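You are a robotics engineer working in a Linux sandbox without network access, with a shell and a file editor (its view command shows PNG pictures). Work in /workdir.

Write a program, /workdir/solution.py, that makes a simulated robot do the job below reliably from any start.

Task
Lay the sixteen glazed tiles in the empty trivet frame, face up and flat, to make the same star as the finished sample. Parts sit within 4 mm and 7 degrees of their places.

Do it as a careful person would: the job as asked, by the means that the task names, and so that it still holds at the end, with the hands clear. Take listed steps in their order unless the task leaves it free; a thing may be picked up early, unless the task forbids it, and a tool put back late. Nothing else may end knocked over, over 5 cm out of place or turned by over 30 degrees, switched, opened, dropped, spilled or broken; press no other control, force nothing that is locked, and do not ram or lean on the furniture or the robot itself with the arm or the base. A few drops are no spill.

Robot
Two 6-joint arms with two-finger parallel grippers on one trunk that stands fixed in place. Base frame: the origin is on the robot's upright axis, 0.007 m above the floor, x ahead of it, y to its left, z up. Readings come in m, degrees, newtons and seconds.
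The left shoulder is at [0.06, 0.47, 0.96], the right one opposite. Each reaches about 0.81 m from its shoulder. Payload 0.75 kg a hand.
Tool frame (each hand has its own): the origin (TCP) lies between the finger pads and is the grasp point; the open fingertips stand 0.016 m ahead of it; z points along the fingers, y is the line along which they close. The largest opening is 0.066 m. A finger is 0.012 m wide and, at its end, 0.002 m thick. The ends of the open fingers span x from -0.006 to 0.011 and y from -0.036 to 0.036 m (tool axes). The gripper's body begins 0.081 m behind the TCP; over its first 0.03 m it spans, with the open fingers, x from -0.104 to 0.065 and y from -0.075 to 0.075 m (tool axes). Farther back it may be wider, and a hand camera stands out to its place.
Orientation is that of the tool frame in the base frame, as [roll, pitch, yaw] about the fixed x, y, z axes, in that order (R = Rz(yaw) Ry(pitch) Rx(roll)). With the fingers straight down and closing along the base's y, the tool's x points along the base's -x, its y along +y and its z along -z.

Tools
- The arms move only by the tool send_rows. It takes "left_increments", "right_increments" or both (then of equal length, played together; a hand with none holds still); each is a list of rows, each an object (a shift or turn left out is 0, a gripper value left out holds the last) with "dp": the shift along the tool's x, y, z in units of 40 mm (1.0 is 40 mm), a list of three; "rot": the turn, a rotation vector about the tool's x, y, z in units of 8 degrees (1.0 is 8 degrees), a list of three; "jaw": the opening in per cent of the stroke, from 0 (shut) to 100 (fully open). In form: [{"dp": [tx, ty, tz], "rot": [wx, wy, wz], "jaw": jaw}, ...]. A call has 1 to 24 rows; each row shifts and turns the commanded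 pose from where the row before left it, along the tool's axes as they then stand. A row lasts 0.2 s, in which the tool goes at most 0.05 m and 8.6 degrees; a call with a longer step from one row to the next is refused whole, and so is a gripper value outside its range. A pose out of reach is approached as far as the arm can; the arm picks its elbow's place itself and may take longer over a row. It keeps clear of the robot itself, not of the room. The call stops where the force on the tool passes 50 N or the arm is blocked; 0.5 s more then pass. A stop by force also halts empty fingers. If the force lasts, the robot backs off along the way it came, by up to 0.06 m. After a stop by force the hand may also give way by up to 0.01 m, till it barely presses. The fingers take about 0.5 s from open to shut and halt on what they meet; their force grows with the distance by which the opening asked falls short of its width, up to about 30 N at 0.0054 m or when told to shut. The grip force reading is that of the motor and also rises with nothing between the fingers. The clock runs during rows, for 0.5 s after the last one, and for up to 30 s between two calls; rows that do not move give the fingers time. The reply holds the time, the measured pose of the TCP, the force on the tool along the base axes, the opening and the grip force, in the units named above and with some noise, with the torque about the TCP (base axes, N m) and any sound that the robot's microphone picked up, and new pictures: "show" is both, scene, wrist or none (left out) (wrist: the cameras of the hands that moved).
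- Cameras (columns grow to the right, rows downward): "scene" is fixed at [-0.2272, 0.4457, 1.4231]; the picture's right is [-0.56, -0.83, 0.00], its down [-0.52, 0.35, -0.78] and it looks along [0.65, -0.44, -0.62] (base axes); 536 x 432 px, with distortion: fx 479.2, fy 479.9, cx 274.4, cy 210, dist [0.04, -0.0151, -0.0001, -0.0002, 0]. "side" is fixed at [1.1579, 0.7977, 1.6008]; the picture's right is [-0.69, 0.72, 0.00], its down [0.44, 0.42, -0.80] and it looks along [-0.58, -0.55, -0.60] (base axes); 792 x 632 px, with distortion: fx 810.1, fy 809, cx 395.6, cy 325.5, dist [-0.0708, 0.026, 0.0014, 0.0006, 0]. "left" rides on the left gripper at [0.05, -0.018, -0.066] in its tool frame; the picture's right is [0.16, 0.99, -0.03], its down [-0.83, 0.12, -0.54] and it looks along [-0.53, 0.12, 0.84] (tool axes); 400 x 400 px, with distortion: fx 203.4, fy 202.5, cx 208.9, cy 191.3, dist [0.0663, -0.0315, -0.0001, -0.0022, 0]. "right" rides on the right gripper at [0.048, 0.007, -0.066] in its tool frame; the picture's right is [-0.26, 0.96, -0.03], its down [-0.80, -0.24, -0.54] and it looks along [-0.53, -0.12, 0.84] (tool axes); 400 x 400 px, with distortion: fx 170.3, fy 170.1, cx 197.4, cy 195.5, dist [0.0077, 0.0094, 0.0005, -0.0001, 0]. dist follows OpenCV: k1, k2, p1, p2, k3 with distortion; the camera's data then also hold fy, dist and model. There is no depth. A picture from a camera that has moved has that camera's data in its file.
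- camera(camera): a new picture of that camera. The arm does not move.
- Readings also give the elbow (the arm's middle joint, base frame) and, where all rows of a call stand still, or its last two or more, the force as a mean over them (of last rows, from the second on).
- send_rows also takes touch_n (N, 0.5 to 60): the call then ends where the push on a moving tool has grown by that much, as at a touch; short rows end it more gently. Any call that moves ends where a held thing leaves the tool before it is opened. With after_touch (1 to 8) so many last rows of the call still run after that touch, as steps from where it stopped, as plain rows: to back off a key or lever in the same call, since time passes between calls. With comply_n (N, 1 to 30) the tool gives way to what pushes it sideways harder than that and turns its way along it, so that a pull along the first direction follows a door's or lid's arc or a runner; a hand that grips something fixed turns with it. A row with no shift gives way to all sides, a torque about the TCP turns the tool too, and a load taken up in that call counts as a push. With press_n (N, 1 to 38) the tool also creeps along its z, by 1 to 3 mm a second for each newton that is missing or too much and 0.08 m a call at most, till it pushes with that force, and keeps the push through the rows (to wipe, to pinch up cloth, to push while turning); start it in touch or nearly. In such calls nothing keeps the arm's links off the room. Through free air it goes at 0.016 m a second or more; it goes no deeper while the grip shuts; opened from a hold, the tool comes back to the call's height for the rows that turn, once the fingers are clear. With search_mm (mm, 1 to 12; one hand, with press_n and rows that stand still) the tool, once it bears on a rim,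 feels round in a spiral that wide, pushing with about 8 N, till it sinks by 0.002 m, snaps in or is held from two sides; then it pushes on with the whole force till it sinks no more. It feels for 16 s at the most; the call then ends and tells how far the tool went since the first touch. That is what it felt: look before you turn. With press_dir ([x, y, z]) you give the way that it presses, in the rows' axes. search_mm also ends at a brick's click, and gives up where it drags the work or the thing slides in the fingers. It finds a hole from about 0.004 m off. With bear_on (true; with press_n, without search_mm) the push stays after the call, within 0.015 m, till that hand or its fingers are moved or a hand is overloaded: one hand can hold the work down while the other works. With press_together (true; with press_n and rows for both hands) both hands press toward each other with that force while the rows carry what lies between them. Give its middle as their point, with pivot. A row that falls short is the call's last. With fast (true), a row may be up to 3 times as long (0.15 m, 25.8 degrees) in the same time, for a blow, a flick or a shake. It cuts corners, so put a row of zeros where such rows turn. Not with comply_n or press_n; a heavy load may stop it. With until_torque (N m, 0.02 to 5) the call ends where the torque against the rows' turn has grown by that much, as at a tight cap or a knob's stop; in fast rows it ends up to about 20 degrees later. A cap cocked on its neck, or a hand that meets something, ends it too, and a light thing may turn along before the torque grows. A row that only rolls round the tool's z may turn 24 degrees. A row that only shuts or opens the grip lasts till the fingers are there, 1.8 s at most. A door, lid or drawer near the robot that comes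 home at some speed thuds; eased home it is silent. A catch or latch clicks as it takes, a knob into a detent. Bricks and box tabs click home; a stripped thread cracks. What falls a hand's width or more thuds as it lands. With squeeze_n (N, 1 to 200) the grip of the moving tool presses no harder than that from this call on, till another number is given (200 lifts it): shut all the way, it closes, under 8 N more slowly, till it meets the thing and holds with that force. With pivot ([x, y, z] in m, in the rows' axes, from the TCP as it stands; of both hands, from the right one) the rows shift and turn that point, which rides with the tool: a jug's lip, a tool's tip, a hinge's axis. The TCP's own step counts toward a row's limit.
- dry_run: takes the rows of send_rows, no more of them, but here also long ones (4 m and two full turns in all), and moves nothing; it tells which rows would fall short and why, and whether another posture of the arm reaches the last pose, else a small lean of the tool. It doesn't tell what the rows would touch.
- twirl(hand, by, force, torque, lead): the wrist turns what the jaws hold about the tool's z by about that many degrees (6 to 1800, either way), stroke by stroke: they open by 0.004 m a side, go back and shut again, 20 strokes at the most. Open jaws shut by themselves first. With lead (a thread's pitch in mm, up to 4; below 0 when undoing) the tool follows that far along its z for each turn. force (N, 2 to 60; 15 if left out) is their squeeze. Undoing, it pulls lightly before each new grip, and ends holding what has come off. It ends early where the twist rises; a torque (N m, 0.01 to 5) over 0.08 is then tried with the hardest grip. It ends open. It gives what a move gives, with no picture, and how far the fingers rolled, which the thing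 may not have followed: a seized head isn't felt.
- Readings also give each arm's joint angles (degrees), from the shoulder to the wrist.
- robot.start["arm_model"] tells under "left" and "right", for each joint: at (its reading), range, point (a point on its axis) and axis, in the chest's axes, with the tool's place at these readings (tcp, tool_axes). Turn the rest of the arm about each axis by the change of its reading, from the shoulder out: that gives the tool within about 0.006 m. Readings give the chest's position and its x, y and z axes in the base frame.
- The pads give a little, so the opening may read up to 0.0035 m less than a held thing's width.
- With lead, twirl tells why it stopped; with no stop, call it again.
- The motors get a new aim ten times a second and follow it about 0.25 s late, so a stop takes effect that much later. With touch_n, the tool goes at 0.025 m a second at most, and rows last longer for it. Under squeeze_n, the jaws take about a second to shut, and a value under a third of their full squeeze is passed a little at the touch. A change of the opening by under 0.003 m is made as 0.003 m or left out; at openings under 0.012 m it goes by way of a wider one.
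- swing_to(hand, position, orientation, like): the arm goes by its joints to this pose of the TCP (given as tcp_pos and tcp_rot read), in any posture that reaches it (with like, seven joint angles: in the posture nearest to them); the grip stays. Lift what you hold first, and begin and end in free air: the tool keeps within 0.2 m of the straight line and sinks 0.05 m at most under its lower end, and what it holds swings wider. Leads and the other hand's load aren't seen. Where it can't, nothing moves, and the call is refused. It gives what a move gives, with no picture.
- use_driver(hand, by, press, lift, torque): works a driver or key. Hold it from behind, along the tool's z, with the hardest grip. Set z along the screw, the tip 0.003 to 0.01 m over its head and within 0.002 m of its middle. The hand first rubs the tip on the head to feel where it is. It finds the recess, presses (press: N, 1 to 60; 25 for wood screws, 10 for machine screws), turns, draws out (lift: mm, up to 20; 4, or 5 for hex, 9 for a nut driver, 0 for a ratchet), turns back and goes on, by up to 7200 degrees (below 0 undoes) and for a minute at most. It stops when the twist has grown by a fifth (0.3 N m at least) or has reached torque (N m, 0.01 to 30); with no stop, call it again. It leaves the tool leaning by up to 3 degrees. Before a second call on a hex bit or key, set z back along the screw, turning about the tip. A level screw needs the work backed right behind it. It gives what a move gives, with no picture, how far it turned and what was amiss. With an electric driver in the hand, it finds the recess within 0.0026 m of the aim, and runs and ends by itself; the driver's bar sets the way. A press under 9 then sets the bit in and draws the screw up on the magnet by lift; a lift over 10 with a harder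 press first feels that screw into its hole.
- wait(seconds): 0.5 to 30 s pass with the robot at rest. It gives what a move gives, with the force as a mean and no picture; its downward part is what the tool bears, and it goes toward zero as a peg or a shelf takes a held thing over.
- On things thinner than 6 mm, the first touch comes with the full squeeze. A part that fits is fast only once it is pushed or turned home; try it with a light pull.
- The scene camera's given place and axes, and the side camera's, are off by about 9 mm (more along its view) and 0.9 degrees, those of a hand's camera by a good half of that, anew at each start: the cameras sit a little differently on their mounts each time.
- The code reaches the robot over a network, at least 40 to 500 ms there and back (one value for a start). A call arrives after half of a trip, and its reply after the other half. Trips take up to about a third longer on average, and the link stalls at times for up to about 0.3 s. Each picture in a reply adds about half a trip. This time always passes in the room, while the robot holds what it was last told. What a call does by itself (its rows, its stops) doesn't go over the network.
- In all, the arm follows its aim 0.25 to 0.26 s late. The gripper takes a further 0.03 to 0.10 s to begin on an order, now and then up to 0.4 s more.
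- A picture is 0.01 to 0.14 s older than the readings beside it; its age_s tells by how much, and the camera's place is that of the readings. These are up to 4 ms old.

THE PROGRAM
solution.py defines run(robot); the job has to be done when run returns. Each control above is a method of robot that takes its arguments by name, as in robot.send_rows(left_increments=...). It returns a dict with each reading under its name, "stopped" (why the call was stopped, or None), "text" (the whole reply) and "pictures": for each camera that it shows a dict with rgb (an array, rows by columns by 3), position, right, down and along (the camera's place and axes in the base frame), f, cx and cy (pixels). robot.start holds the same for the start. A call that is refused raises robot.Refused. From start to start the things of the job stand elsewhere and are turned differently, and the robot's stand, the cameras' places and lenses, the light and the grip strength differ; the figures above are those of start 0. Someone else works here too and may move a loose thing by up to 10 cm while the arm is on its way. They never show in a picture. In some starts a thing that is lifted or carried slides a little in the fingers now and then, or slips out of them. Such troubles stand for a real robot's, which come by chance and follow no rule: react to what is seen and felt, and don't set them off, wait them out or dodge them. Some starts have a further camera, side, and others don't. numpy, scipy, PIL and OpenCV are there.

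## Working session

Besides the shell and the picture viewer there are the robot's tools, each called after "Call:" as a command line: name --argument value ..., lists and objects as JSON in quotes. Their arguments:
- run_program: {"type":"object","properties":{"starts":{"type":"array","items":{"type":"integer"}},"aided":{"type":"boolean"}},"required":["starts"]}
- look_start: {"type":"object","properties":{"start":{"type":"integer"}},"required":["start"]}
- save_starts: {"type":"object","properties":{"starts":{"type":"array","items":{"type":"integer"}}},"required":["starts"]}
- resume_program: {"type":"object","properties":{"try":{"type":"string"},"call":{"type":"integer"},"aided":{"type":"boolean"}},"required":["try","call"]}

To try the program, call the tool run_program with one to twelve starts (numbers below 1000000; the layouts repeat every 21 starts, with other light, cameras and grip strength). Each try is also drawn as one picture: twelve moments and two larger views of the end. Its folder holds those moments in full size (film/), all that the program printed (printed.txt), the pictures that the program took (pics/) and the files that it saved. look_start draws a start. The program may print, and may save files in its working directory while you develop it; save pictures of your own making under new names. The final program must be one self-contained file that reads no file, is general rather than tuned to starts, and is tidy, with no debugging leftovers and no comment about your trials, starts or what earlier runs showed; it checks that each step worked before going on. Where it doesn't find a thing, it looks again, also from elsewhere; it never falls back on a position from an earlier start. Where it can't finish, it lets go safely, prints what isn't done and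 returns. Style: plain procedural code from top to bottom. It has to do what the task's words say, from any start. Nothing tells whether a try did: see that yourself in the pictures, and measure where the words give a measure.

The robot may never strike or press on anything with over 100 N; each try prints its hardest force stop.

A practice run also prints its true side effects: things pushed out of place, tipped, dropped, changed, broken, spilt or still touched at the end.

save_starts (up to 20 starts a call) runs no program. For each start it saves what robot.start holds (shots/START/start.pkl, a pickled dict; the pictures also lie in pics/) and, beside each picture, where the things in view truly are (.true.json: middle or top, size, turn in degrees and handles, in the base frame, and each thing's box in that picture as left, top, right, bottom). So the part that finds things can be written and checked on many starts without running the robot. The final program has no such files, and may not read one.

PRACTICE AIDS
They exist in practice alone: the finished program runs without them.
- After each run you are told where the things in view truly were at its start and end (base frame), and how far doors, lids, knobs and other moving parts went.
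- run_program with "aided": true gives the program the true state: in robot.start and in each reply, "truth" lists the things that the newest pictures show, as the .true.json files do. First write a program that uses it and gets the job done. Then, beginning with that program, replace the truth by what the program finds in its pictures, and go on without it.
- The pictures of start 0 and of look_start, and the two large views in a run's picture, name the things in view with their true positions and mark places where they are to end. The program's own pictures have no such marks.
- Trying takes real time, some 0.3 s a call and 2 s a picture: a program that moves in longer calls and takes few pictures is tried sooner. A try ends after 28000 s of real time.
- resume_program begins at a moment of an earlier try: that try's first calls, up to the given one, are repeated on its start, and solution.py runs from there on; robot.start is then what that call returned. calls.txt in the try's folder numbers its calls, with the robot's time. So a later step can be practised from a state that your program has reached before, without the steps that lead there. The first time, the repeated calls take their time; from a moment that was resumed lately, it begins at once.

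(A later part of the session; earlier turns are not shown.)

```bash
cd /workdir && cat src/e_act.py src/z_dev.py
```

```text
# ---------------------------------------------------------------------------- checking the work

def check_laid(view):
    """Measure the laid tiles anew; gives the slots whose tiles the picture shows lying flat."""
    frame, shown = locate_frame(view), set()
    for slot, known in job["laid"].items() if frame is not None else []:
        pose = see_tile(view, slot_tile(slot), frame @ known)
        if pose is not None:
            note_laid(slot, inv(frame) @ pose)
            shown.add(slot)
    dbg("  laid", " ".join("%d:%.1f,%.1f,%.1f" % (s, *diff(slot_pose(s), job["laid"][s])[[0, 1, 5]]) for s in sorted(shown)))  #DBG
    return shown


def note_laid(slot, pose):
    flat = level([*pose[:2, 3], sized(PROUD)], bearing(pose[:, 0]))
    job["laid"][slot] = turned_like(slot_shape(slot), flat, slot_pose(slot))


def track_down(tile, place):
    """Look from several sides for a tile that has gone astray, and note where it lies."""
    dbg("TRACK", kind(tile), place)  #DBG
    arm = min(job["arms"], key=lambda arm: norm(place - arm["shoulder"]))
    point = np.r_[place[:2], job["frame"][2, 3]]
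    views = list(filter(None, (look_at(arm, point, 0.2, turn, tilt)
                               for turn, tilt in ((-55, 30), (-15, 8), (-15, 42)))))
    for view in views:
        check_laid(view)
    pose = find_stray(views, tile)
    if pose is None:
        return False
    for slot in open_slots():
        wanted = slot_tile(slot)
        found = turned_like(tile["shape"], pose, wanted["pose"])
        error, tip = inv(wanted["pose"]) @ found, apply(found, corners(tile["shape"])[0])
        if (kind(wanted) == kind(tile) and slope(error) < 4 and error[2, 3] < 0.0025
                and outside(wanted, tip) < 0.003 and abs(bearing(error[:, 0])) < 12):
            note_laid(slot, inv(job["frame"]) @ pose)
            return True
    job["loose"].append(dict(tile, pose=pose, off_mat=True))
    return True


def confirm(arm, tile, slot):
    """Check that a tile just left lies as expected, in its slot or loose; else look for it."""
    view = look(arm)
    if slot is None:
        pose = see_tile(view, tile, tile["pose"])
        if pose is not None:
            job["loose"].append(dict(tile, pose=pose))
            return
    else:
        note_laid(slot, inv(job["frame"]) @ tile["pose"])
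        if slot in check_laid(view):
            return
        del job["laid"][slot]
    track_down(tile, tile["pose"][:3, 3])


def inspect():
    """Find the frame anew and look at every laid tile; True if they all lie where they should."""
    view, pose = search_frame()
    job["frame"] = level([*pose[:2, 3], job["frame"][2, 3]], bearing(pose[:, 0]))
    locate_frame(view)
    before, doubtful = set(job["laid"]), set(job["laid"])
    for view in (view for arm in job["arms"] for view in take_views(arm, FRAME_VIEWS[1:3])):
        doubtful -= check_laid(view)
        if not doubtful:
            break
    for slot in doubtful:
        tile = slot_tile(slot)
        del job["laid"][slot]
        track_down(tile, tile["pose"][:3, 3])
    return before <= set(job["laid"])


def missing_tiles():
    wanted = Counter(kind(slot_tile(slot)) for slot in open_slots())
    return wanted - Counter(map(kind, job["loose"]))


def search_tiles():
    """Look all round for the tiles that the open slots still lack."""
    dbg("SEARCH", missing_tiles())  #DBG
    for plans, arm in product((TILE_VIEWS, WIDE_VIEWS, FRAME_VIEWS[:3]), job["arms"]):
        views = []
        for view in take_views(arm, plans):
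            note_tiles(view)
            views.append(view)
            if not missing_tiles():
                return
        for shape, colour in missing_tiles():
            tile = {"shape": shape, "colour": colour}
            pose = find_stray(views, tile)
            if pose is not None and track_down(tile, pose[:3, 3]) and not missing_tiles():
                return


# ---------------------------------------------------------------------------- handling tiles

def holding(arm, tile):
    return abs(read_opening(arm) - sized(WIDTH[tile["shape"]])) < 0.006


def see_grip(view, tile, grip):
    """The tool's pose in the held tile's axes, as a picture shows it, or None."""
    tool, fits = tool_pose(view["arm"], view["joints"]), []
    for pivot in (0, 15, -15, 35, -35) if holding(view["arm"], tile) else ():
        guess = grip @ level(PINCH) @ rigid(about_y(pivot), (0, 0, 0)) @ level(-PINCH)
        change, support = fit_tile(tile, [(view, tool @ inv(guess))],
                                   (0.004, 0.004, 0.0007, 3, 3, 3), (10, 5, 2, 1.5))
        fits.append((support, inv(change) @ guess))
        dbg("  held", pivot, diff(np.eye(4), change), support, job["swell"], job["rms"])  #DBG
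        if support > 0.75:
            break
    support, seen = max(fits, key=lambda fit: fit[0], default=(0, None))
    return seen if support > 0.55 else None


def rise(arm):
    step(arm, raised(tool_now(arm), HOVER))


def release(arm):
    set_opening(arm, read_opening(arm) + 0.0045)
    rise(arm)


def pick(arm, tile, grip):
    """Take a loose tile and lift it; gives the tool's pose in the tile's axes, or None."""
    travel(arm, raised(best_pick(arm, tile, tile["pose"], grip)[1], HOVER))
    set_opening(arm, open_width(tile))
    view = look(arm)
    pose = see_tile(view, tile, tile["pose"])
    if pose is None:
        dbg("  not there", job["support"])  #DBG
        forget(tile)
        track_down(tile, tile["pose"][:3, 3])
        return None
    dbg("  tile", diff(tile["pose"], pose), job["support"], job["swell"], job["rms"])  #DBG
    tile["pose"], tool = pose, best_pick(arm, tile, pose, grip, 0.3)[1]
    if tool is None:
        return None
    if not lower(arm, tool, GRIP_DEPTH, 0.0012):
        rise(arm)
        note_tiles(look(arm))
        return None
    grip = inv(pose) @ tool_now(arm)
    set_opening(arm, 0)
    dbg("  shut", read_opening(arm) * 1000, sized(WIDTH[tile["shape"]]) * 1000, job["reading"][arm["name"] + "_gripper_force"])  #DBG
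    forget(tile)
    step(arm, raised(tool, (carrying(pose, grip) @ inv(grip) - pose)[2, 3] + slope(pose) / 2000))
    return grip


def carry(arm, tile, pose):
    """Take the held tile along the straight way to a tool pose; True if it gets there."""
    poses = route(arm, tool_now(arm), pose)
    for waypoint in poses or []:
        if holding(arm, tile):
            head_for(arm, waypoint)
    come_to_rest()
    return poses is not None and holding(arm, tile)


def nearest_target(arm, grip, targets):
    """The cheapest of the (cost, pose) targets that the held tile can be carried to, or None."""
    for cost, pose in sorted(targets, key=lambda target: target[0]):
        if cost < np.inf and route(arm, tool_now(arm), carrying(pose, grip)):
            return pose
    return None


def set_down(arm, tile, grip, pose=None):
    """Leave the held tile on the table, at `pose` or else at a free spot; False if it is lost."""
    targets = [(0, pose)] if pose is not None else []
    for rank, poses in enumerate(free_spots(tile)):
        targets += [(rank + best_pick(arm, tile, spot, grip)[0], spot) for spot in poses]
    pose = nearest_target(arm, grip, targets)
    if pose is None:
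        raise Stuck("there is no free place to leave a tile")
    if not carry(arm, tile, carrying(pose, grip)):
        return False
    lower(arm, raised(pose @ grip, -0.004), 0.006, 0.003)
    tile = dict(tile, pose=raised(pose, -miss(arm, read_joints(arm), pose @ grip)[2]), off_mat=True)
    dbg("  set down", (tile["pose"] - pose)[2, 3] * 1000)  #DBG
    release(arm)
    confirm(arm, tile, None)
    return True


def insert(arm, tile, grip, slot):
    """Bring the held tile down into its slot and let it go there; False if that fails."""
    for _ in range(4):
        target = nearest_target(arm, grip, slot_targets(arm, slot, grip, 0.5))
        if target is None or not carry(arm, tile, carrying(target, grip)):
            return False
        view, target = look(arm), inv(job["frame"]) @ target
        grip = see_grip(view, tile, grip)
        if grip is None:
            return False
        frame = locate_frame(view, [apply(inv(grip), corners(tile["shape"]))])
        if frame is None:
            return False
        # The fingertips stay just above the rim or the tiles round the slot.
        brink = 0.0 if hemmed_in(slot) or slot % 2 == 0 else -sized(PROUD)
        tips = apply(inv(slot_pose(slot)) @ target @ grip, finger_ends(read_opening(arm)))
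        height = brink + 0.0033 - tips[:, 2].min()
        tool = raised(frame @ target @ grip, height)
        if strain(arm, tool, 0.2) == np.inf:
            continue
        if lower(arm, tool, sized(THICKNESS) - height, 0.0006):
            grip = see_grip(look(arm), tile, grip)
            if grip is None:
                return False
            pose = tool_now(arm) @ inv(grip)
            highest = apply(inv(frame @ slot_pose(slot)) @ pose, corners(tile["shape"]))[:, 2].max()
            dbg("  in", diff(frame @ target, pose), highest * 1000)  #DBG
            if highest < sized(THICKNESS) + brink - 0.0015:
                release(arm)
                confirm(arm, dict(tile, pose=pose), slot)
                return True
        dbg("  BLOCKED")  #DBG
        step(arm, carrying(frame @ target, grip))
    return False


def move_tile(move):
    """Bring a tile to its slot or to a place of hand-over, and find it again if that fails."""
    arm, tile, slot = move["arm"], move["tile"], move["slot"]
    dbg("MOVE", arm["name"], kind(tile), "slot", slot, "cost", move["cost"], "tilt", 180 - slope(move["grip"]))  #DBG
    felt = pick(arm, tile, move["grip"])
    if felt is None:
        return
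    grip = see_grip(look(arm), tile, felt)
    if grip is not None and (set_down(arm, tile, grip, move["target"]) if slot is None
                             else insert(arm, tile, grip, slot)):
        return
    dbg("  FAILED", read_opening(arm))  #DBG
    rise(arm)
    if not (holding(arm, tile) and set_down(arm, tile, felt)):
        track_down(tile, apply(tool_now(arm), PINCH))
    inspect()


def drag_tile(drag):
    """Draw a loose tile along with the fingertips pressed lightly on its top."""
    arm, tile, start, end = (drag[key] for key in ("arm", "tile", "start", "end"))
    dbg("DRAG", arm["name"], kind(tile), drag["cost"], "tilt", 180 - slope(start), (end - start)[:3, 3] * 1000)  #DBG
    job["drags"] += 1
    travel(arm, raised(start, HOVER))
    set_opening(arm, STROKE)
    pose = see_tile(look(arm), tile, tile["pose"])
    forget(tile)
    if pose is not None:
        correction = level((pose - tile["pose"])[:3, 3])
        set_opening(arm, 0)
        lower(arm, raised(correction @ start, 0.002), 0, 0.002)
        for waypoint in np.linspace(start, end, 2 + int(apart(start, end) / 0.012)):
            head_for(arm, raised(correction @ waypoint, -0.004))
        tile["pose"] = correction @ drag["target"]
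        rise(arm)
        set_opening(arm, STROKE)
    confirm(arm, tile, None)


def push_tile(push):
    """Push a tile along with shut fingers and see where it has got to."""
    arm, tile, slot, start, end = (push[key] for key in ("arm", "tile", "slot", "start", "end"))
    dbg("PUSH", arm["name"], kind(tile), slot, push["cost"], "tilt", 180 - slope(start), diff(tile["pose"], push["target"]))  #DBG
    travel(arm, raised(start, HOVER))
    set_opening(arm, 0)
    if lower(arm, start, GRIP_DEPTH, 0.0012):
        tile["pose"], length = push["target"], apart(start, end)
        for share in [*np.linspace(0, 1, 2 + int(length / 0.004))[1:], 1 - RUN_UP / length]:
            creep(arm, start + share * (end - start))
            if share == 1: dbg("  pushed", diff(end, tool_now(arm)))  #DBG
    rise(arm)
    set_opening(arm, STROKE)
    confirm(arm, tile, slot)


def make_room():
    """Push back the laid tiles that jut into an open slot."""
    for attempt in range(10):
        push = seating_push(0.0012 + 0.0001 * attempt)
        if not push:
            return
        push_tile(push)


# ---------------------------------------------------------------------------- the whole job

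def lay_tiles():
    for _ in range(70):
        if not open_slots() and inspect():
            return
        if missing_tiles():
            search_tiles()
        move = next_move()
        if not move:
            raise Stuck("the remaining tiles cannot be found or reached")
        if "grip" in move:
            move_tile(move)
        else:
            drag_tile(move)
        make_room()
    raise Stuck("too many moves have failed")


def run(robot):
    get_ready(robot)
    try:
        survey()
        read_sample()
        dbg(Counter(map(kind, job["loose"])))  #DBG
        lay_tiles()
        print("All sixteen tiles are laid.")
    except (Stuck, robot.Refused) as trouble:
        print("Not done: %d of the sixteen tiles are not laid; %s." % (len(open_slots()), trouble))
    for arm in job["arms"]:
        park(arm)




import pickle, copy, traceback, time, sys
np.set_printoptions(precision=2, suppress=True, linewidth=200)
DEV = dict(views=[], trace=[], lines=[], echo=False)
def fmt(a): return '%.2f' % a if isinstance(a, (float, np.floating)) else str(a)
def dbg(*a, quiet=False):
    s = '[%d|%d] ' % (len(DEV['views']) - 1, DEV.get('calls', 0)) + ' '.join(map(fmt, a)); DEV['lines'].append(s)
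    if DEV['echo']: print(s)
def diff(A, B):
    D = inv(A) @ B
    return np.r_[D[:3, 3] * 1000, np.degrees(cv2.Rodrigues(D[:3, :3])[0].ravel())]
def trace(tag, arm, **k): DEV['trace'].append(dict(k, tag=tag, h=arm['name'], n=len(DEV['views'])))
def keep(view):
    view['tag'] = sys._getframe(2).f_code.co_name
    view['state'] = copy.deepcopy({k: v for k, v in job.items() if k not in ('robot', 'reading', 'arms')})
    view['truth'] = DEV.get('truth')
    DEV['views'].append(view)
class Spy:
    def __init__(s, r): s.r = r; s.start = r.start; s.Refused = r.Refused
    def __getattr__(s, n):
        def f(**k):
            o = getattr(s.r, n)(**k); DEV['calls'] = DEV.get('calls', 0) + 1
            if o.get('truth'): DEV['truth'] = o['truth']
            t = [l for l in o.get('text', '').split('\n') if 'sound' in l.lower() or 'heard' in l.lower()]
            if t: dbg('SOUND', t)
            return o
        return f
real_run = globals().get('run')
def run(robot):
    t0 = time.time()
    try: real_run(Spy(robot))
    except BaseException: print(traceback.format_exc()[-900:])
    finally:
        pickle.dump(dict(DEV, job={k: v for k, v in job.items() if k != 'robot'}, start=robot.start), open('log.pkl', 'wb'))
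        open('dbg.txt', 'w').write('\n'.join(DEV['lines']) + '\n')
        print('real %.0f s, cpu %.0f s, %d views' % (time.time() - t0, time.process_time(), len(DEV['views'])))
```

```bash
cd /workdir && cat src/b_vision.py src/c_survey.py
```

```text
# ---------------------------------------------------------------------------- pictures

def look(arm):
    picture = job["robot"].camera(camera=arm["name"])["pictures"][arm["name"]]
    view = dict(picture, arm=arm, joints=read_joints(arm), opening=read_opening(arm))
    keep(view)  #DBG
    return view


def given_camera(picture):
    axes = np.array([picture["right"], picture["down"], picture["along"]]).T
    return rigid(Rotation.from_matrix(axes).as_matrix(), picture["position"])


def camera(view):
    return tool_pose(view["arm"], view["joints"]) @ view["arm"]["mount"]


def project(view, points):
    """Pixels of points given in the camera's axes."""
    depth = np.maximum(points[..., 2], 1e-3)
    x, y = points[..., 0] / depth, points[..., 1] / depth
    k1, k2, p1, p2, k3 = view["dist"]
    r2 = np.minimum(x * x + y * y, 2.6)
    gain = 1 + r2 * (k1 + r2 * (k2 + r2 * k3))
    u = x * gain + 2 * p1 * x * y + p2 * (r2 + 2 * x * x)
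    v = y * gain + 2 * p2 * x * y + p1 * (r2 + 2 * y * y)
    return np.stack([view["cx"] + view["f"] * u, view["cy"] + view["fy"] * v], -1)


def rays(view, pixels):
    lens = np.array([[view["f"], 0, view["cx"]], [0, view["fy"], view["cy"]], [0, 0, 1]])
    flat = cv2.undistortPoints(np.array(pixels, float)[:, None], lens, np.array(view["dist"]))
    return np.c_[flat[:, 0], np.ones(len(flat))]


def sample(image, pixels, method=cv2.INTER_CUBIC):
    pixels = np.clip(pixels, -10, 2000).astype("f4")
    return cv2.remap(image, pixels[..., 0], pixels[..., 1], method)


def clear_mask(view, load=()):
    """1 where the picture shows the room rather than the fingers or the corners in `load`."""
    mask = np.ones(view["rgb"].shape[:2], "u1")
    solids = [np.vstack([finger(side, view["opening"], back) for back in (0, 0.03, 0.05, 0.06)])
              for side in (1, -1)]
    for solid in solids + list(load):
        pixels = project(view, apply(inv(view["arm"]["mount"]), solid))
        cv2.fillConvexPoly(mask, cv2.convexHull(np.clip(pixels, -3000, 3000).astype("i4")), 0)
    return cv2.erode(mask, np.ones((7, 7)), borderValue=0)


def balanced(view):
    """The picture in linear light, with the grey mat at 1 in every channel."""
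    grey = view["arm"]["grey"]
    return np.minimum((view["rgb"] / 255.0) ** 2.2 / grey, 1 / grey.max()).astype("f4")


def falling_edges(image, pixels, normals, reach):
    """Along each normal: where the image falls most steeply, and by how much over a pixel."""
    steps = np.arange(-reach - 1, reach + 1.01, 0.25)
    profiles = sample(image, pixels[:, None] + steps[:, None] * normals[:, None])
    falls = profiles[:, :-4] - profiles[:, 4:]
    best = np.clip(falls.argmax(1), 2, falls.shape[1] - 3)
    before, peak, after = (falls[np.arange(len(best)), best + k] for k in (-2, 0, 2))
    nudge = 0.25 * np.clip((before - after) / np.minimum(before - 2 * peak + after, -1e-6), -2, 2)
    found = pixels + (steps[best + 2] + nudge)[:, None] * normals
    return found, peak * (peak >= np.maximum(before, after))


def fit_outline(sights, spread, reaches):
    """Move an outline onto the edges in some pictures.

    Each sight is (view, image, mask, pose in the camera's axes, line segments).  Returns the
    motion in the outline's own axes, and the share of its visible length that lies on an edge.
    """
    def misfit(change):
        return np.concatenate([
            ((project(view, apply(pose @ motion(change), points)) - found) * normals).sum(1)
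            for view, pose, points, found, normals in edges]) + change[6]

    change, shares = np.zeros(7), np.linspace(0.1, 0.9, 20)[:, None, None]
    for reach in reaches:
        edges, visible = [], 0
        for view, image, mask, pose, segments in sights:
            points, ahead = (np.vstack(segments[:, 0] * (1 - share) + segments[:, 1] * share)
                             for share in (shares, shares + 0.01))
            pixels = project(view, apply(pose @ motion(change), points))
            along = project(view, apply(pose @ motion(change), ahead)) - pixels
            normals = along[:, ::-1] * [-1, 1] / (norm(along, axis=1)[:, None] + 1e-9)
            found, fall = falling_edges(image, pixels, normals, reach)
            seen = sample(mask, pixels[None], cv2.INTER_NEAREST)[0] > 0
            good = seen & (fall > 0.03)
            edges.append((view, pose, points[good], found[good], normals[good]))
            visible += seen.sum()
        change = solve(lambda values: misfit(values) * 2 / reach, np.r_[spread, 0.5], change)
    job["swell"], job["rms"] = change[6], np.sqrt(np.mean(np.r_[0, np.minimum(misfit(change) ** 2, 1)]))  #DBG
    return motion(change), np.sum(np.abs(misfit(change)) < 1) / max(visible, 0.6 * len(points))


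def fit_mount(arm, views):
    """Find how the camera truly sits on the hand from the outline of the open fingers."""
    image = np.mean([np.clip(view["rgb"].max(2), 40, 140) for view in views], 0).astype("f4")
    segments = []
    for side in (1, -1):
        tip, root = (finger(side, views[0]["opening"], back) for back in (0, 0.045))
        segments += [pair[::side] for pair in ((root[0], tip[0]), tip[1:3], (tip[2], root[2]))]
    sight = (views[0], -image / 100, np.ones(image.shape, "u1"), np.eye(4),
             apply(inv(arm["mount"]), np.array(segments)))
    change, support = fit_outline([sight], [0.006] * 3 + [0.3] * 3, (36, 20, 10, 5, 2, 1))
    dbg("mount", arm["name"], change[:3, 3] * 1000, support, job["swell"], job["rms"])  #DBG
    if support < 0.5:
        raise Stuck("the %s camera does not show its fingers clearly" % arm["name"])
    arm["mount"] = arm["mount"] @ inv(change)


# ---------------------------------------------------------------------------- finding frames

def bright_spots(rgb):
    """Small pale spots with a dark ring round them, as rows of column, row and radius."""
    image = cv2.GaussianBlur(rgb.min(2).astype("f4"), (0, 0), 0.7)
    found = []
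    for radius in (34, 27, 21, 16, 12, 9, 7, 5, 4):
        y, x = np.mgrid[-radius:radius + 1, -radius:radius + 1]
        rim = cv2.dilate(image, (np.abs(np.hypot(x, y) - radius) < 0.6).astype("u1"),
                         borderValue=255)
        core = cv2.GaussianBlur(image, (0, 0), radius / 4.5)
        score = (core - rim) / (core + 20)
        peaks = (score > 0.17) & (core > 55) & (core == cv2.dilate(core, np.ones((5, 5))))
        for v, u in zip(*np.nonzero(peaks)):
            share = (image[v + y, u + x] - rim[v, u]) / (core[v, u] - rim[v, u])
            weight = np.clip(share - 0.1, 0, 0.7) * (np.hypot(x, y) < radius) / 0.7
            found.append((score[v, u], u + np.average(x, weights=weight),
                          v + np.average(y, weights=weight), np.sqrt(weight.sum() / np.pi)))
    spots = []
    for _, u, v, radius in sorted(found, reverse=True):
        if all(np.hypot(u - spot[0], v - spot[1]) > spot[2] + 2 for spot in spots):
            spots.append((u, v, radius))
    return np.array(spots[:50])


def find_rings(view):
    """Poses, in the camera's axes, of all rings of marks that show five marks or more."""
    spots, ring = bright_spots(view["rgb"]), marks()
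    if len(spots) < 5:
        return []
    pixels, radii = spots[:, :2], spots[:, 2]
    flat = rays(view, pixels)[:, :2]
    guesses = []
    for middle, radius in enumerate(radii):
        spans = norm(pixels - pixels[middle], axis=1)
        near = [k for k in spans.argsort()
                if 0.5 < radii[k] / radius < 2 and 4 < spans[k] / radius < 26][:8]
        for first, last in product(near, near):
            _, turns, places = cv2.solveP3P(ring[:3], flat[[first, middle, last]], np.eye(3),
                                            None, cv2.SOLVEPNP_AP3P)
            for turn, place in zip(turns, places):
                pose = rigid(cv2.Rodrigues(turn)[0], place.ravel())
                if first != last and pose[:3, 2] @ pose[:3, 3] < 0:
                    gaps = norm(project(view, apply(pose, ring))[:, None] - pixels, axis=2)
                    fit = 1 - (gaps.min(1) / (0.1 * min(spans[first], spans[last]))) ** 2
                    guesses.append((np.clip(fit, 0, 1).sum(), pose, fit > 0, gaps.argmin(1)))
    poses, used = [], set()
    for _, pose, hit, nearest in sorted(guesses, key=lambda guess: -guess[0]):
        if len(set(nearest[hit])) < 5 or used & set(nearest[hit]):
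            continue
        pose, error = fit_points(view, pose, ring[hit], pixels[nearest[hit]], [0.1] * 3 + [30] * 3)
        if error < 0.7:
            used |= set(nearest[hit])
            poses.append(pose)
    return poses


def fit_points(view, pose, points, pixels, spread):
    """Adjust a pose in the camera's axes till its points fall on their pixels."""
    def misfit(change):
        return (project(view, apply(pose @ motion(change), points)) - pixels).ravel()
    change = solve(lambda values: misfit(values) / 0.25, spread)
    return pose @ motion(change), np.percentile(np.abs(misfit(change)), 75)


def star_image():
    """A mark as seen from straight above, with half a millimetre to the pixel."""
    points = [about_z(22.5 * k)[:2, 0] * MARK_STAR[k % 2] / 0.0005 + 34 for k in range(16)]
    image = cv2.fillPoly(np.zeros((69, 69), "u1"), [np.rint(np.array(points) * 16).astype("i4")],
                         255, cv2.LINE_AA, 4).astype("f4")
    return cv2.GaussianBlur(image + image[::-1, ::-1], (0, 0), 1)


def measure_marks(view, pose, load=()):
    """The numbers and exact pixels of the marks that show near where `pose` expects them."""
    y, x = sized(0.0005) * np.mgrid[-22:23, -22:23]
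    image, mask = np.log(view["rgb"][..., 1:].mean(2) + 60).astype("f4"), clear_mask(view, load)
    numbers, places, star = [], [], star_image()
    for number, place in enumerate(marks()):
        for _ in range(2):
            pixels = project(view, apply(pose, place + np.dstack([x, y, 0 * x])))
            seen = sample(mask, pixels, cv2.INTER_NEAREST) * (np.hypot(x, y) < 0.0105)
            if seen[np.hypot(x, y) < 0.007].mean() < 0.45:
                break
            scores = cv2.matchTemplate(star, sample(image, pixels), cv2.TM_CCOEFF_NORMED, mask=seen)
            scores = np.nan_to_num(scores, posinf=0, neginf=0)
            _, best, _, (u, v) = cv2.minMaxLoc(scores[1:-1, 1:-1])
            before, _, after = np.c_[scores[v + 1, u:u + 3], scores[v:v + 3, u + 1]]
            nudge = (before - after) / np.minimum(before - 2 * best + after, -1e-3) / 2
            place[:2] -= sized(0.0005) * (np.clip(nudge, -1, 1) + [u - 11, v - 11])
        else:
            job.setdefault("scores", []).append(best)  #DBG
            if best > 0.8:
                numbers.append(number)
                places.append(place)
    return numbers, project(view, apply(pose, np.reshape(places, (-1, 3))))


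def find_frame(view):
    """The level ring of marks in a picture, numbered like the frame as last known, or None."""
    for ring in find_rings(view):
        pose = camera(view) @ ring
        if slope(pose) < 16:
            turn = bearing(job["frame"][:, 0]) - bearing(pose[:, 0])
            return pose @ level((0, 0, 0), 45 * round(turn / 45))
    return None


def locate_frame(view, load=()):
    """The frame's pose as this arm sees it from here, or None; the known pose follows it."""
    pose = inv(camera(view)) @ job["frame"]
    numbers, pixels = measure_marks(view, pose, load)
    if not numbers:
        return None
    pose, error = fit_points(view, pose, marks()[numbers], pixels,
                             (0.005, 0.005, 0.0007, 0.2, 0.2, 0.2 * len(numbers)))
    pose = camera(view) @ pose
    dbg("  frame", len(numbers), "%.2f" % error, diff(job["frame"], pose))  #DBG
    if error > 0.6 or apart(pose, job["frame"]) > 0.002 * len(numbers) ** 2:
        return None
    job["frame"] = level([*pose[:2, 3], job["frame"][2, 3]], bearing(pose[:, 0]))
    return pose


# ---------------------------------------------------------------------------- finding tiles

def glaze(view, shape, pose):
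    """The name of the colour on a tile's face, given in the camera's axes; None if hidden."""
    a, b = np.mgrid[-0.35:0.35:9j, -0.35:0.35:9j].reshape(2, -1, 1)
    outline = corners(shape)
    pixels = project(view, apply(pose, (a + b) * outline[0] + (a - b) * outline[1]))[None]
    seen = sample(clear_mask(view), pixels, cv2.INTER_NEAREST) > 0
    if seen.mean() < 0.5:
        return None
    colour = np.percentile(sample(balanced(view), pixels)[seen], 30, axis=0)
    hue, saturation, _ = cv2.cvtColor(colour.astype("f4")[None, None], cv2.COLOR_RGB2HSV)[0, 0]
    job["hsv"] = (hue, saturation, _)  #DBG
    if saturation < 0.3:
        return "white"
    return min(HUE, key=lambda name: abs((hue - HUE[name] + 180) % 360 - 180))


def fit_tile(tile, sightings, spread, reaches):
    """Fit a tile's glazed edge to (view, expected pose) pairs; gives motion and support."""
    outline, sights = corners(tile["shape"]), []
    for view, pose in sightings:
        pose = inv(camera(view)) @ pose
        sides = np.stack([outline, np.roll(outline, -1, 0)], 1)
        facing = np.cross(sides[:, 1] - outline, inv(pose)[:3, 3] - outline)[:, 2] < 0
        sides[:, :, 2] -= np.where(facing, GLAZE_DEPTH, BEVEL)[:, None]
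        image = np.log(balanced(view) + 0.1) @ np.array(CONTRAST[tile["colour"]], "f4")
        sights.append((view, image, clear_mask(view), pose, sides))
    return fit_outline(sights, spread, reaches)


def see_tile(view, tile, pose):
    """The exact pose of a tile that a picture shows close to `pose`, or None."""
    change, support = fit_tile(tile, [(view, pose)], (0.003, 0.003, 0.0005, 0.5, 0.5, 4),
                               (5, 3, 1.5))
    job["support"] = support  #DBG
    colour = glaze(view, tile["shape"], inv(camera(view)) @ pose @ change)
    return pose @ change if support > 0.75 and colour == tile["colour"] else None


def patches(view, colours):
    """Outlines of the areas in which these glazes stand out, taken at several strengths."""
    image, mask = cv2.GaussianBlur(balanced(view), (0, 0), 0.8), clear_mask(view)
    for colour, threshold in product(colours, (0.2, 0.33, 0.5, 0.7, 0.9)):
        signal = 0.4 * image.min(2) - 0.3 if colour == "white" else image @ CONTRAST[colour]
        areas = cv2.morphologyEx((signal > threshold) * mask, cv2.MORPH_OPEN, np.ones((3, 3)))
        for contour in cv2.findContours(areas, cv2.RETR_LIST, cv2.CHAIN_APPROX_NONE)[0]:
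            if 120 < cv2.contourArea(contour) < 20000:
                yield contour


def match_shape(points):
    """The tile shape and level pose that fit a patch's outline, with its misfit."""
    area = cv2.contourArea(points[:, :2].astype("f4"))
    matches = []
    for shape, angle in HALF_ANGLE.items():
        yaws = np.arange(0, 180, 2.0)
        turns = np.radians(yaws[:, None] + [90 - angle, 90 + angle])
        normals = np.stack([np.cos(turns), np.sin(turns)], -1)
        low, high = np.percentile(normals @ points[:, :2].T, [4, 96], axis=2)
        best = (high - low).sum(1).argmin()
        widths = (high - low)[best]
        fill = area * np.sin(np.radians(2 * angle)) / (widths.prod() + 1e-9)
        middle = np.linalg.solve(normals[best], (high + low)[best] / 2)
        misfit = np.abs(widths / sized(WIDTH[shape]) - 1).max() + abs(1 - fill)
        matches.append((misfit, shape, level([*middle, points[0, 2]], yaws[best])))
    return min(matches, key=lambda match: match[0])


def find_tiles(view, height):
    """All tiles whose whole glazed face shows in a picture at about that height."""
    eye, matches, tiles = camera(view), [], []
    for contour in patches(view, CONTRAST):
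        lines = rays(view, contour[:, 0]) @ eye[:3, :3].T
        if np.all(lines[:, 2] < -0.45 * norm(lines, axis=1)):
            matches.append(match_shape(eye[:3, 3] + lines * (height - eye[2, 3]) / lines[:, 2:]))
    for misfit, shape, pose in sorted(matches, key=lambda match: match[0]):
        if misfit > 0.35 or any(outside(tile, pose[:3, 3]) < 0 for tile in tiles):
            continue
        tile = {"shape": shape, "colour": glaze(view, shape, inv(eye) @ pose)}
        if tile["colour"]:
            change, support = fit_tile(tile, [(view, pose)], (0.004, 0.004, 0.0005, 0.3, 0.3, 8),
                                       (4, 2, 1.5))
            if support > 0.8:
                tiles.append(dict(tile, pose=pose @ change))
                tiles[-1].update(misfit=misfit, support=support, swell=job["swell"], rms=job["rms"], hsv=job["hsv"])  #DBG
    return tiles


def guess_poses(view, tile):
    """Poses, at any height and slope, that would explain the patches of a tile's colour."""
    for contour in patches(view, [tile["colour"]]):
        hull = cv2.convexHull(contour, clockwise=True)
        outlines = (cv2.approxPolyDP(hull, slack, True) for slack in range(2, 20))
        quad = next((outline for outline in outlines if len(outline) == 4), None)
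        for shift in (0, 1) if quad is not None else ():
            flat = np.roll(rays(view, quad[:, 0])[:, :2], shift, 0)
            _, turns, places, errors = cv2.solvePnPGeneric(
                corners(tile["shape"]), flat, np.eye(3), None, flags=cv2.SOLVEPNP_IPPE)
            for turn, place, error in zip(turns, places, np.ravel(errors)):
                pose = camera(view) @ rigid(cv2.Rodrigues(turn)[0], place.ravel())
                if (error < 0.02 and -0.02 < pose[2, 3] - mat_height() < 0.06 and slope(pose) < 100
                        and apart(pose, job["frame"]) < WORK_RADIUS):
                    yield pose


def find_stray(views, tile):
    """The pose of such a tile that several pictures agree on and that is not yet known."""
    known, tried, finds = [other["pose"] for other in known_tiles()], [], []
    for guess in (guess for view in views for guess in guess_poses(view, tile)):
        if any(apart(guess, old) < 0.004 and slope(inv(old) @ guess) < 10 for old in tried):
            continue
        tried.append(guess)
        change, support = fit_tile(tile, [(view, guess) for view in views],
                                   (0.008, 0.008, 0.012, 12, 12, 10), (10, 5, 3, 1.5))
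        if support > 0.55 and all(apart(guess @ change, pose) > 0.008 for pose in known):
            finds.append((support, guess @ change))
    dbg("  stray", len(tried), *[np.r_[s, slope(p), p[:2, 3] * 100, 1000 * (p[2, 3] - mat_height())] for s, p in sorted(finds, key=lambda f: -f[0])][:3])  #DBG
    return max(finds, key=lambda find: find[0])[1] if finds else None


# ---------------------------------------------------------------------------- first look round

def look_at(arm, point, distance, turn, tilt):
    """A picture of a point, with the hand turned inward of the arm's line by `turn`."""
    toward = (point - arm["shoulder"]) * [1, 1, 0]
    axes = leaning(bearing(toward) - arm["side"] * turn, tilt)
    sight = apply(arm["mount"], distance * np.array([0, -0.25, 0.97]))
    pose = rigid(axes, point - axes @ sight)
    for _ in range(25):
        if within_limits(joints_for(arm, raised(pose, 0.02))) and body_clearance(pose) > 0.02:
            travel(arm, pose)
            if read_opening(arm) < 0.9 * STROKE:
                set_opening(arm, STROKE)
            return look(arm)
        pose[:3, 3] -= 0.01 * toward / norm(toward)
    return None


def take_views(arm, plans):
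    """Pictures of points ahead of the frame's middle and to this arm's side of it."""
    for ahead, aside, *stance in plans:
        view = look_at(arm, job["frame"][:3, 3] + [ahead, arm["side"] * aside, 0], *stance)
        if view:
            yield view


def get_ready(robot):
    job.update(robot=robot, reading=robot.start, scale=1.0, sample=None, arms=[], pattern=[],
               loose=[], laid={}, drags=0, frame=level((0.48, 0, 0.78)))
    for name, side in (("left", 1), ("right", -1)):
        arm = {"name": name, "side": side, "shoulder": SHOULDER * [1, side, 1], "aim": None,
               "offsets": np.zeros(6), "base_error": np.eye(4), "tool_error": np.eye(4),
               "lag": JOINT_LAG.copy()}
        arm["mount"] = inv(read_pose(arm)) @ given_camera(robot.start["pictures"][name])
        job["arms"].append(arm)
    for arm in job["arms"]:
        pose = read_pose(arm)
        swing(arm, inverse(arm, raised(pose, max(1.1 - pose[2, 3], 0))))
        park(arm)
        set_opening(arm, STROKE)


def search_frame():
    """Look round from above, starting where the frame is expected; gives a view and its pose."""
    for ahead, aside in ((0, 0), (-0.1, 0.12), (0.1, 0.12), (0, 0.25)):
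        for arm in job["arms"]:
            for view in take_views(arm, [(ahead, aside, 0.34, -20, 25)]):
                pose = find_frame(view)
                if pose is not None:
                    return view, level(pose[:3, 3], bearing(pose[:, 0]))
    raise Stuck("the trivet frame is nowhere to be seen")


def calibrate(views):
    """Fit both arms' joint errors, the frame's pose and the scale to the marks in many views."""
    def errors(values):
        job["frame"] = first @ level(values[:3], values[3])
        job["scale"] = 1 + values[4]
        for arm, own in zip(job["arms"], values[5:].reshape(2, 3, 6)):
            arm["base_error"] = level(arm["shoulder"]) @ motion(own[0]) @ level(-arm["shoulder"])
            arm["offsets"], arm["tool_error"] = own[1], motion(own[2])
        return [project(view, apply(inv(camera(view)) @ job["frame"], marks()[numbers])) - pixels
                for view, numbers, pixels in seen]

    own_spread = [0.002] * 3 + [0.4] * 3 + [2, 1, 1, 3, 3, 3] + [0.0007] * 3 + [0.3] * 3
    spread = [0.05, 0.05, 0.05, 10, 0.06] + 2 * own_spread
    first, values = job["frame"], None
    poses = [find_frame(view) for view in views]
    rings = [None if pose is None else inv(camera(view)) @ pose for view, pose in zip(views, poses)]
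    for noise in (8, 2, 0.4, 0.4):
        seen = [(view, *measure_marks(view, ring))
                for view, ring in zip(views, rings) if ring is not None]
        seen = [entry for entry in seen if entry[1]]
        if not seen:
            return False
        values = solve(lambda trial: np.concatenate(errors(trial)).ravel() / noise, spread, values)
        agreeing = Counter(entry[0]["arm"]["name"] for entry, error in zip(seen, errors(values))
                           if len(error) >= 3 and np.abs(error).mean() < 0.8)
        if noise < 8:
            rings = [inv(camera(view)) @ job["frame"] for view in views]
    dbg("calib", job["frame"][:3, 3] * 1000, values[4] * 100, *values[5:].reshape(2, 18) * ([1000] * 3 + [1] * 9 + [1000] * 3 + [1] * 3), " ".join("%d:%.2f" % (len(e), np.sqrt((e ** 2).mean())) for e in errors(values)))  #DBG
    return all(agreeing[arm["name"]] >= 5 for arm in job["arms"])


def measure_grey(arm, views):
    """How the grey mat round the frame comes out in this arm's camera."""
    ring = np.vstack([1.55 * marks() @ about_z(angle) for angle in range(0, 45, 3)])
    colours = []
    for view in views:
        pixels = project(view, apply(inv(camera(view)) @ job["frame"], ring))[None]
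        seen = sample(clear_mask(view), pixels, cv2.INTER_NEAREST) > 0
        colours += list(sample(cv2.blur(view["rgb"], (5, 5)), pixels)[seen] / 255.0)
    colours = np.array(colours)
    typical = norm(colours - np.median(colours, 0), axis=1).argsort()[:len(colours) // 2]
    arm["grey"] = np.median(colours[typical], 0) ** 2.2


FRAME_VIEWS = [(0, 0, 0.3, -20, 25), (0, 0, 0.18, -15, 38), (0, 0, 0.2, -60, 15),
               (0, 0.1, 0.26, -50, 30), (0, 0, 0.2, 60, 32), (0, 0, 0.19, 15, 12),
               (0, 0, 0.23, 20, 40)]
TILE_VIEWS = [(0.06, 0.17, 0.26, 45, 25), (0.05, 0.24, 0.25, 15, 20), (-0.07, 0.2, 0.25, 20, 12)]
WIDE_VIEWS = [(-0.17, 0.05, 0.27, 20, 15), (-0.12, 0.3, 0.33, -20, 10), (0.03, 0.36, 0.33, -25, 15),
              (0.2, 0.27, 0.33, -15, 30), (0.08, 0, 0.27, -20, 30)]


def survey():
    """Find the frame, calibrate both arms on it and note the loose tiles."""
    for _ in range(3):
        job["frame"], views = search_frame()[1], {}
        for arm in job["arms"]:
            views[arm["name"]] = list(take_views(arm, FRAME_VIEWS + TILE_VIEWS))
            fit_mount(arm, views[arm["name"]])
        if calibrate(sum(views.values(), [])):
            for arm in job["arms"]:
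                measure_grey(arm, views[arm["name"]])
                for view in views[arm["name"]]:
                    note_tiles(view)
            return
    raise Stuck("the views of the frame do not agree")


def note_tiles(view):
    """Enter the tiles that a picture shows on the mat in the list of loose ones."""
    for tile in find_tiles(view, mat_height() + sized(THICKNESS)):
        twins = [old for old in job["loose"] if apart(old["pose"], tile["pose"]) < 0.025]
        if (sized(FRAME_RADIUS) < apart(tile["pose"], job["frame"]) < WORK_RADIUS
                and not any(old.get("off_mat") for old in twins)):
            for old in twins:
                forget(old)
            job["loose"].append(tile)


def forget(tile):
    job["loose"] = [other for other in job["loose"] if other is not tile]


def read_sample():
    """Find the finished sample on its stand and read the colour in each of its slots."""
    for plan, arm in product([(0.25, 0, 0.4, -30, 70), (0.25, 0.1, 0.45, -15, 62),
                              (0.25, -0.1, 0.42, -20, 75)], job["arms"]):
        view = look_at(arm, job["frame"][:3, 3] + [plan[0], arm["side"] * plan[1], 0.06], *plan[2:])
        for ring in find_rings(view) if view else []:
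            pose = camera(view) @ ring
            if slope(pose) < 16:
                continue
            turn = bearing(job["frame"][:, 0]) - bearing(-pose[:, 2]) + bearing(pose[2])
            ring = ring @ level((0, 0, 0), 45 * round(turn / 45))
            pattern = [glaze(view, slot_shape(slot), ring @ slot_pose(slot)) for slot in range(16)]
            dbg("sample", pose[:3, 3] - job["frame"][:3, 3], pose[:3, 2], pattern)  #DBG
            if all(pattern):
                job.update(sample=pose, pattern=pattern)
                return
    raise Stuck("the sample's pattern cannot be read")
```

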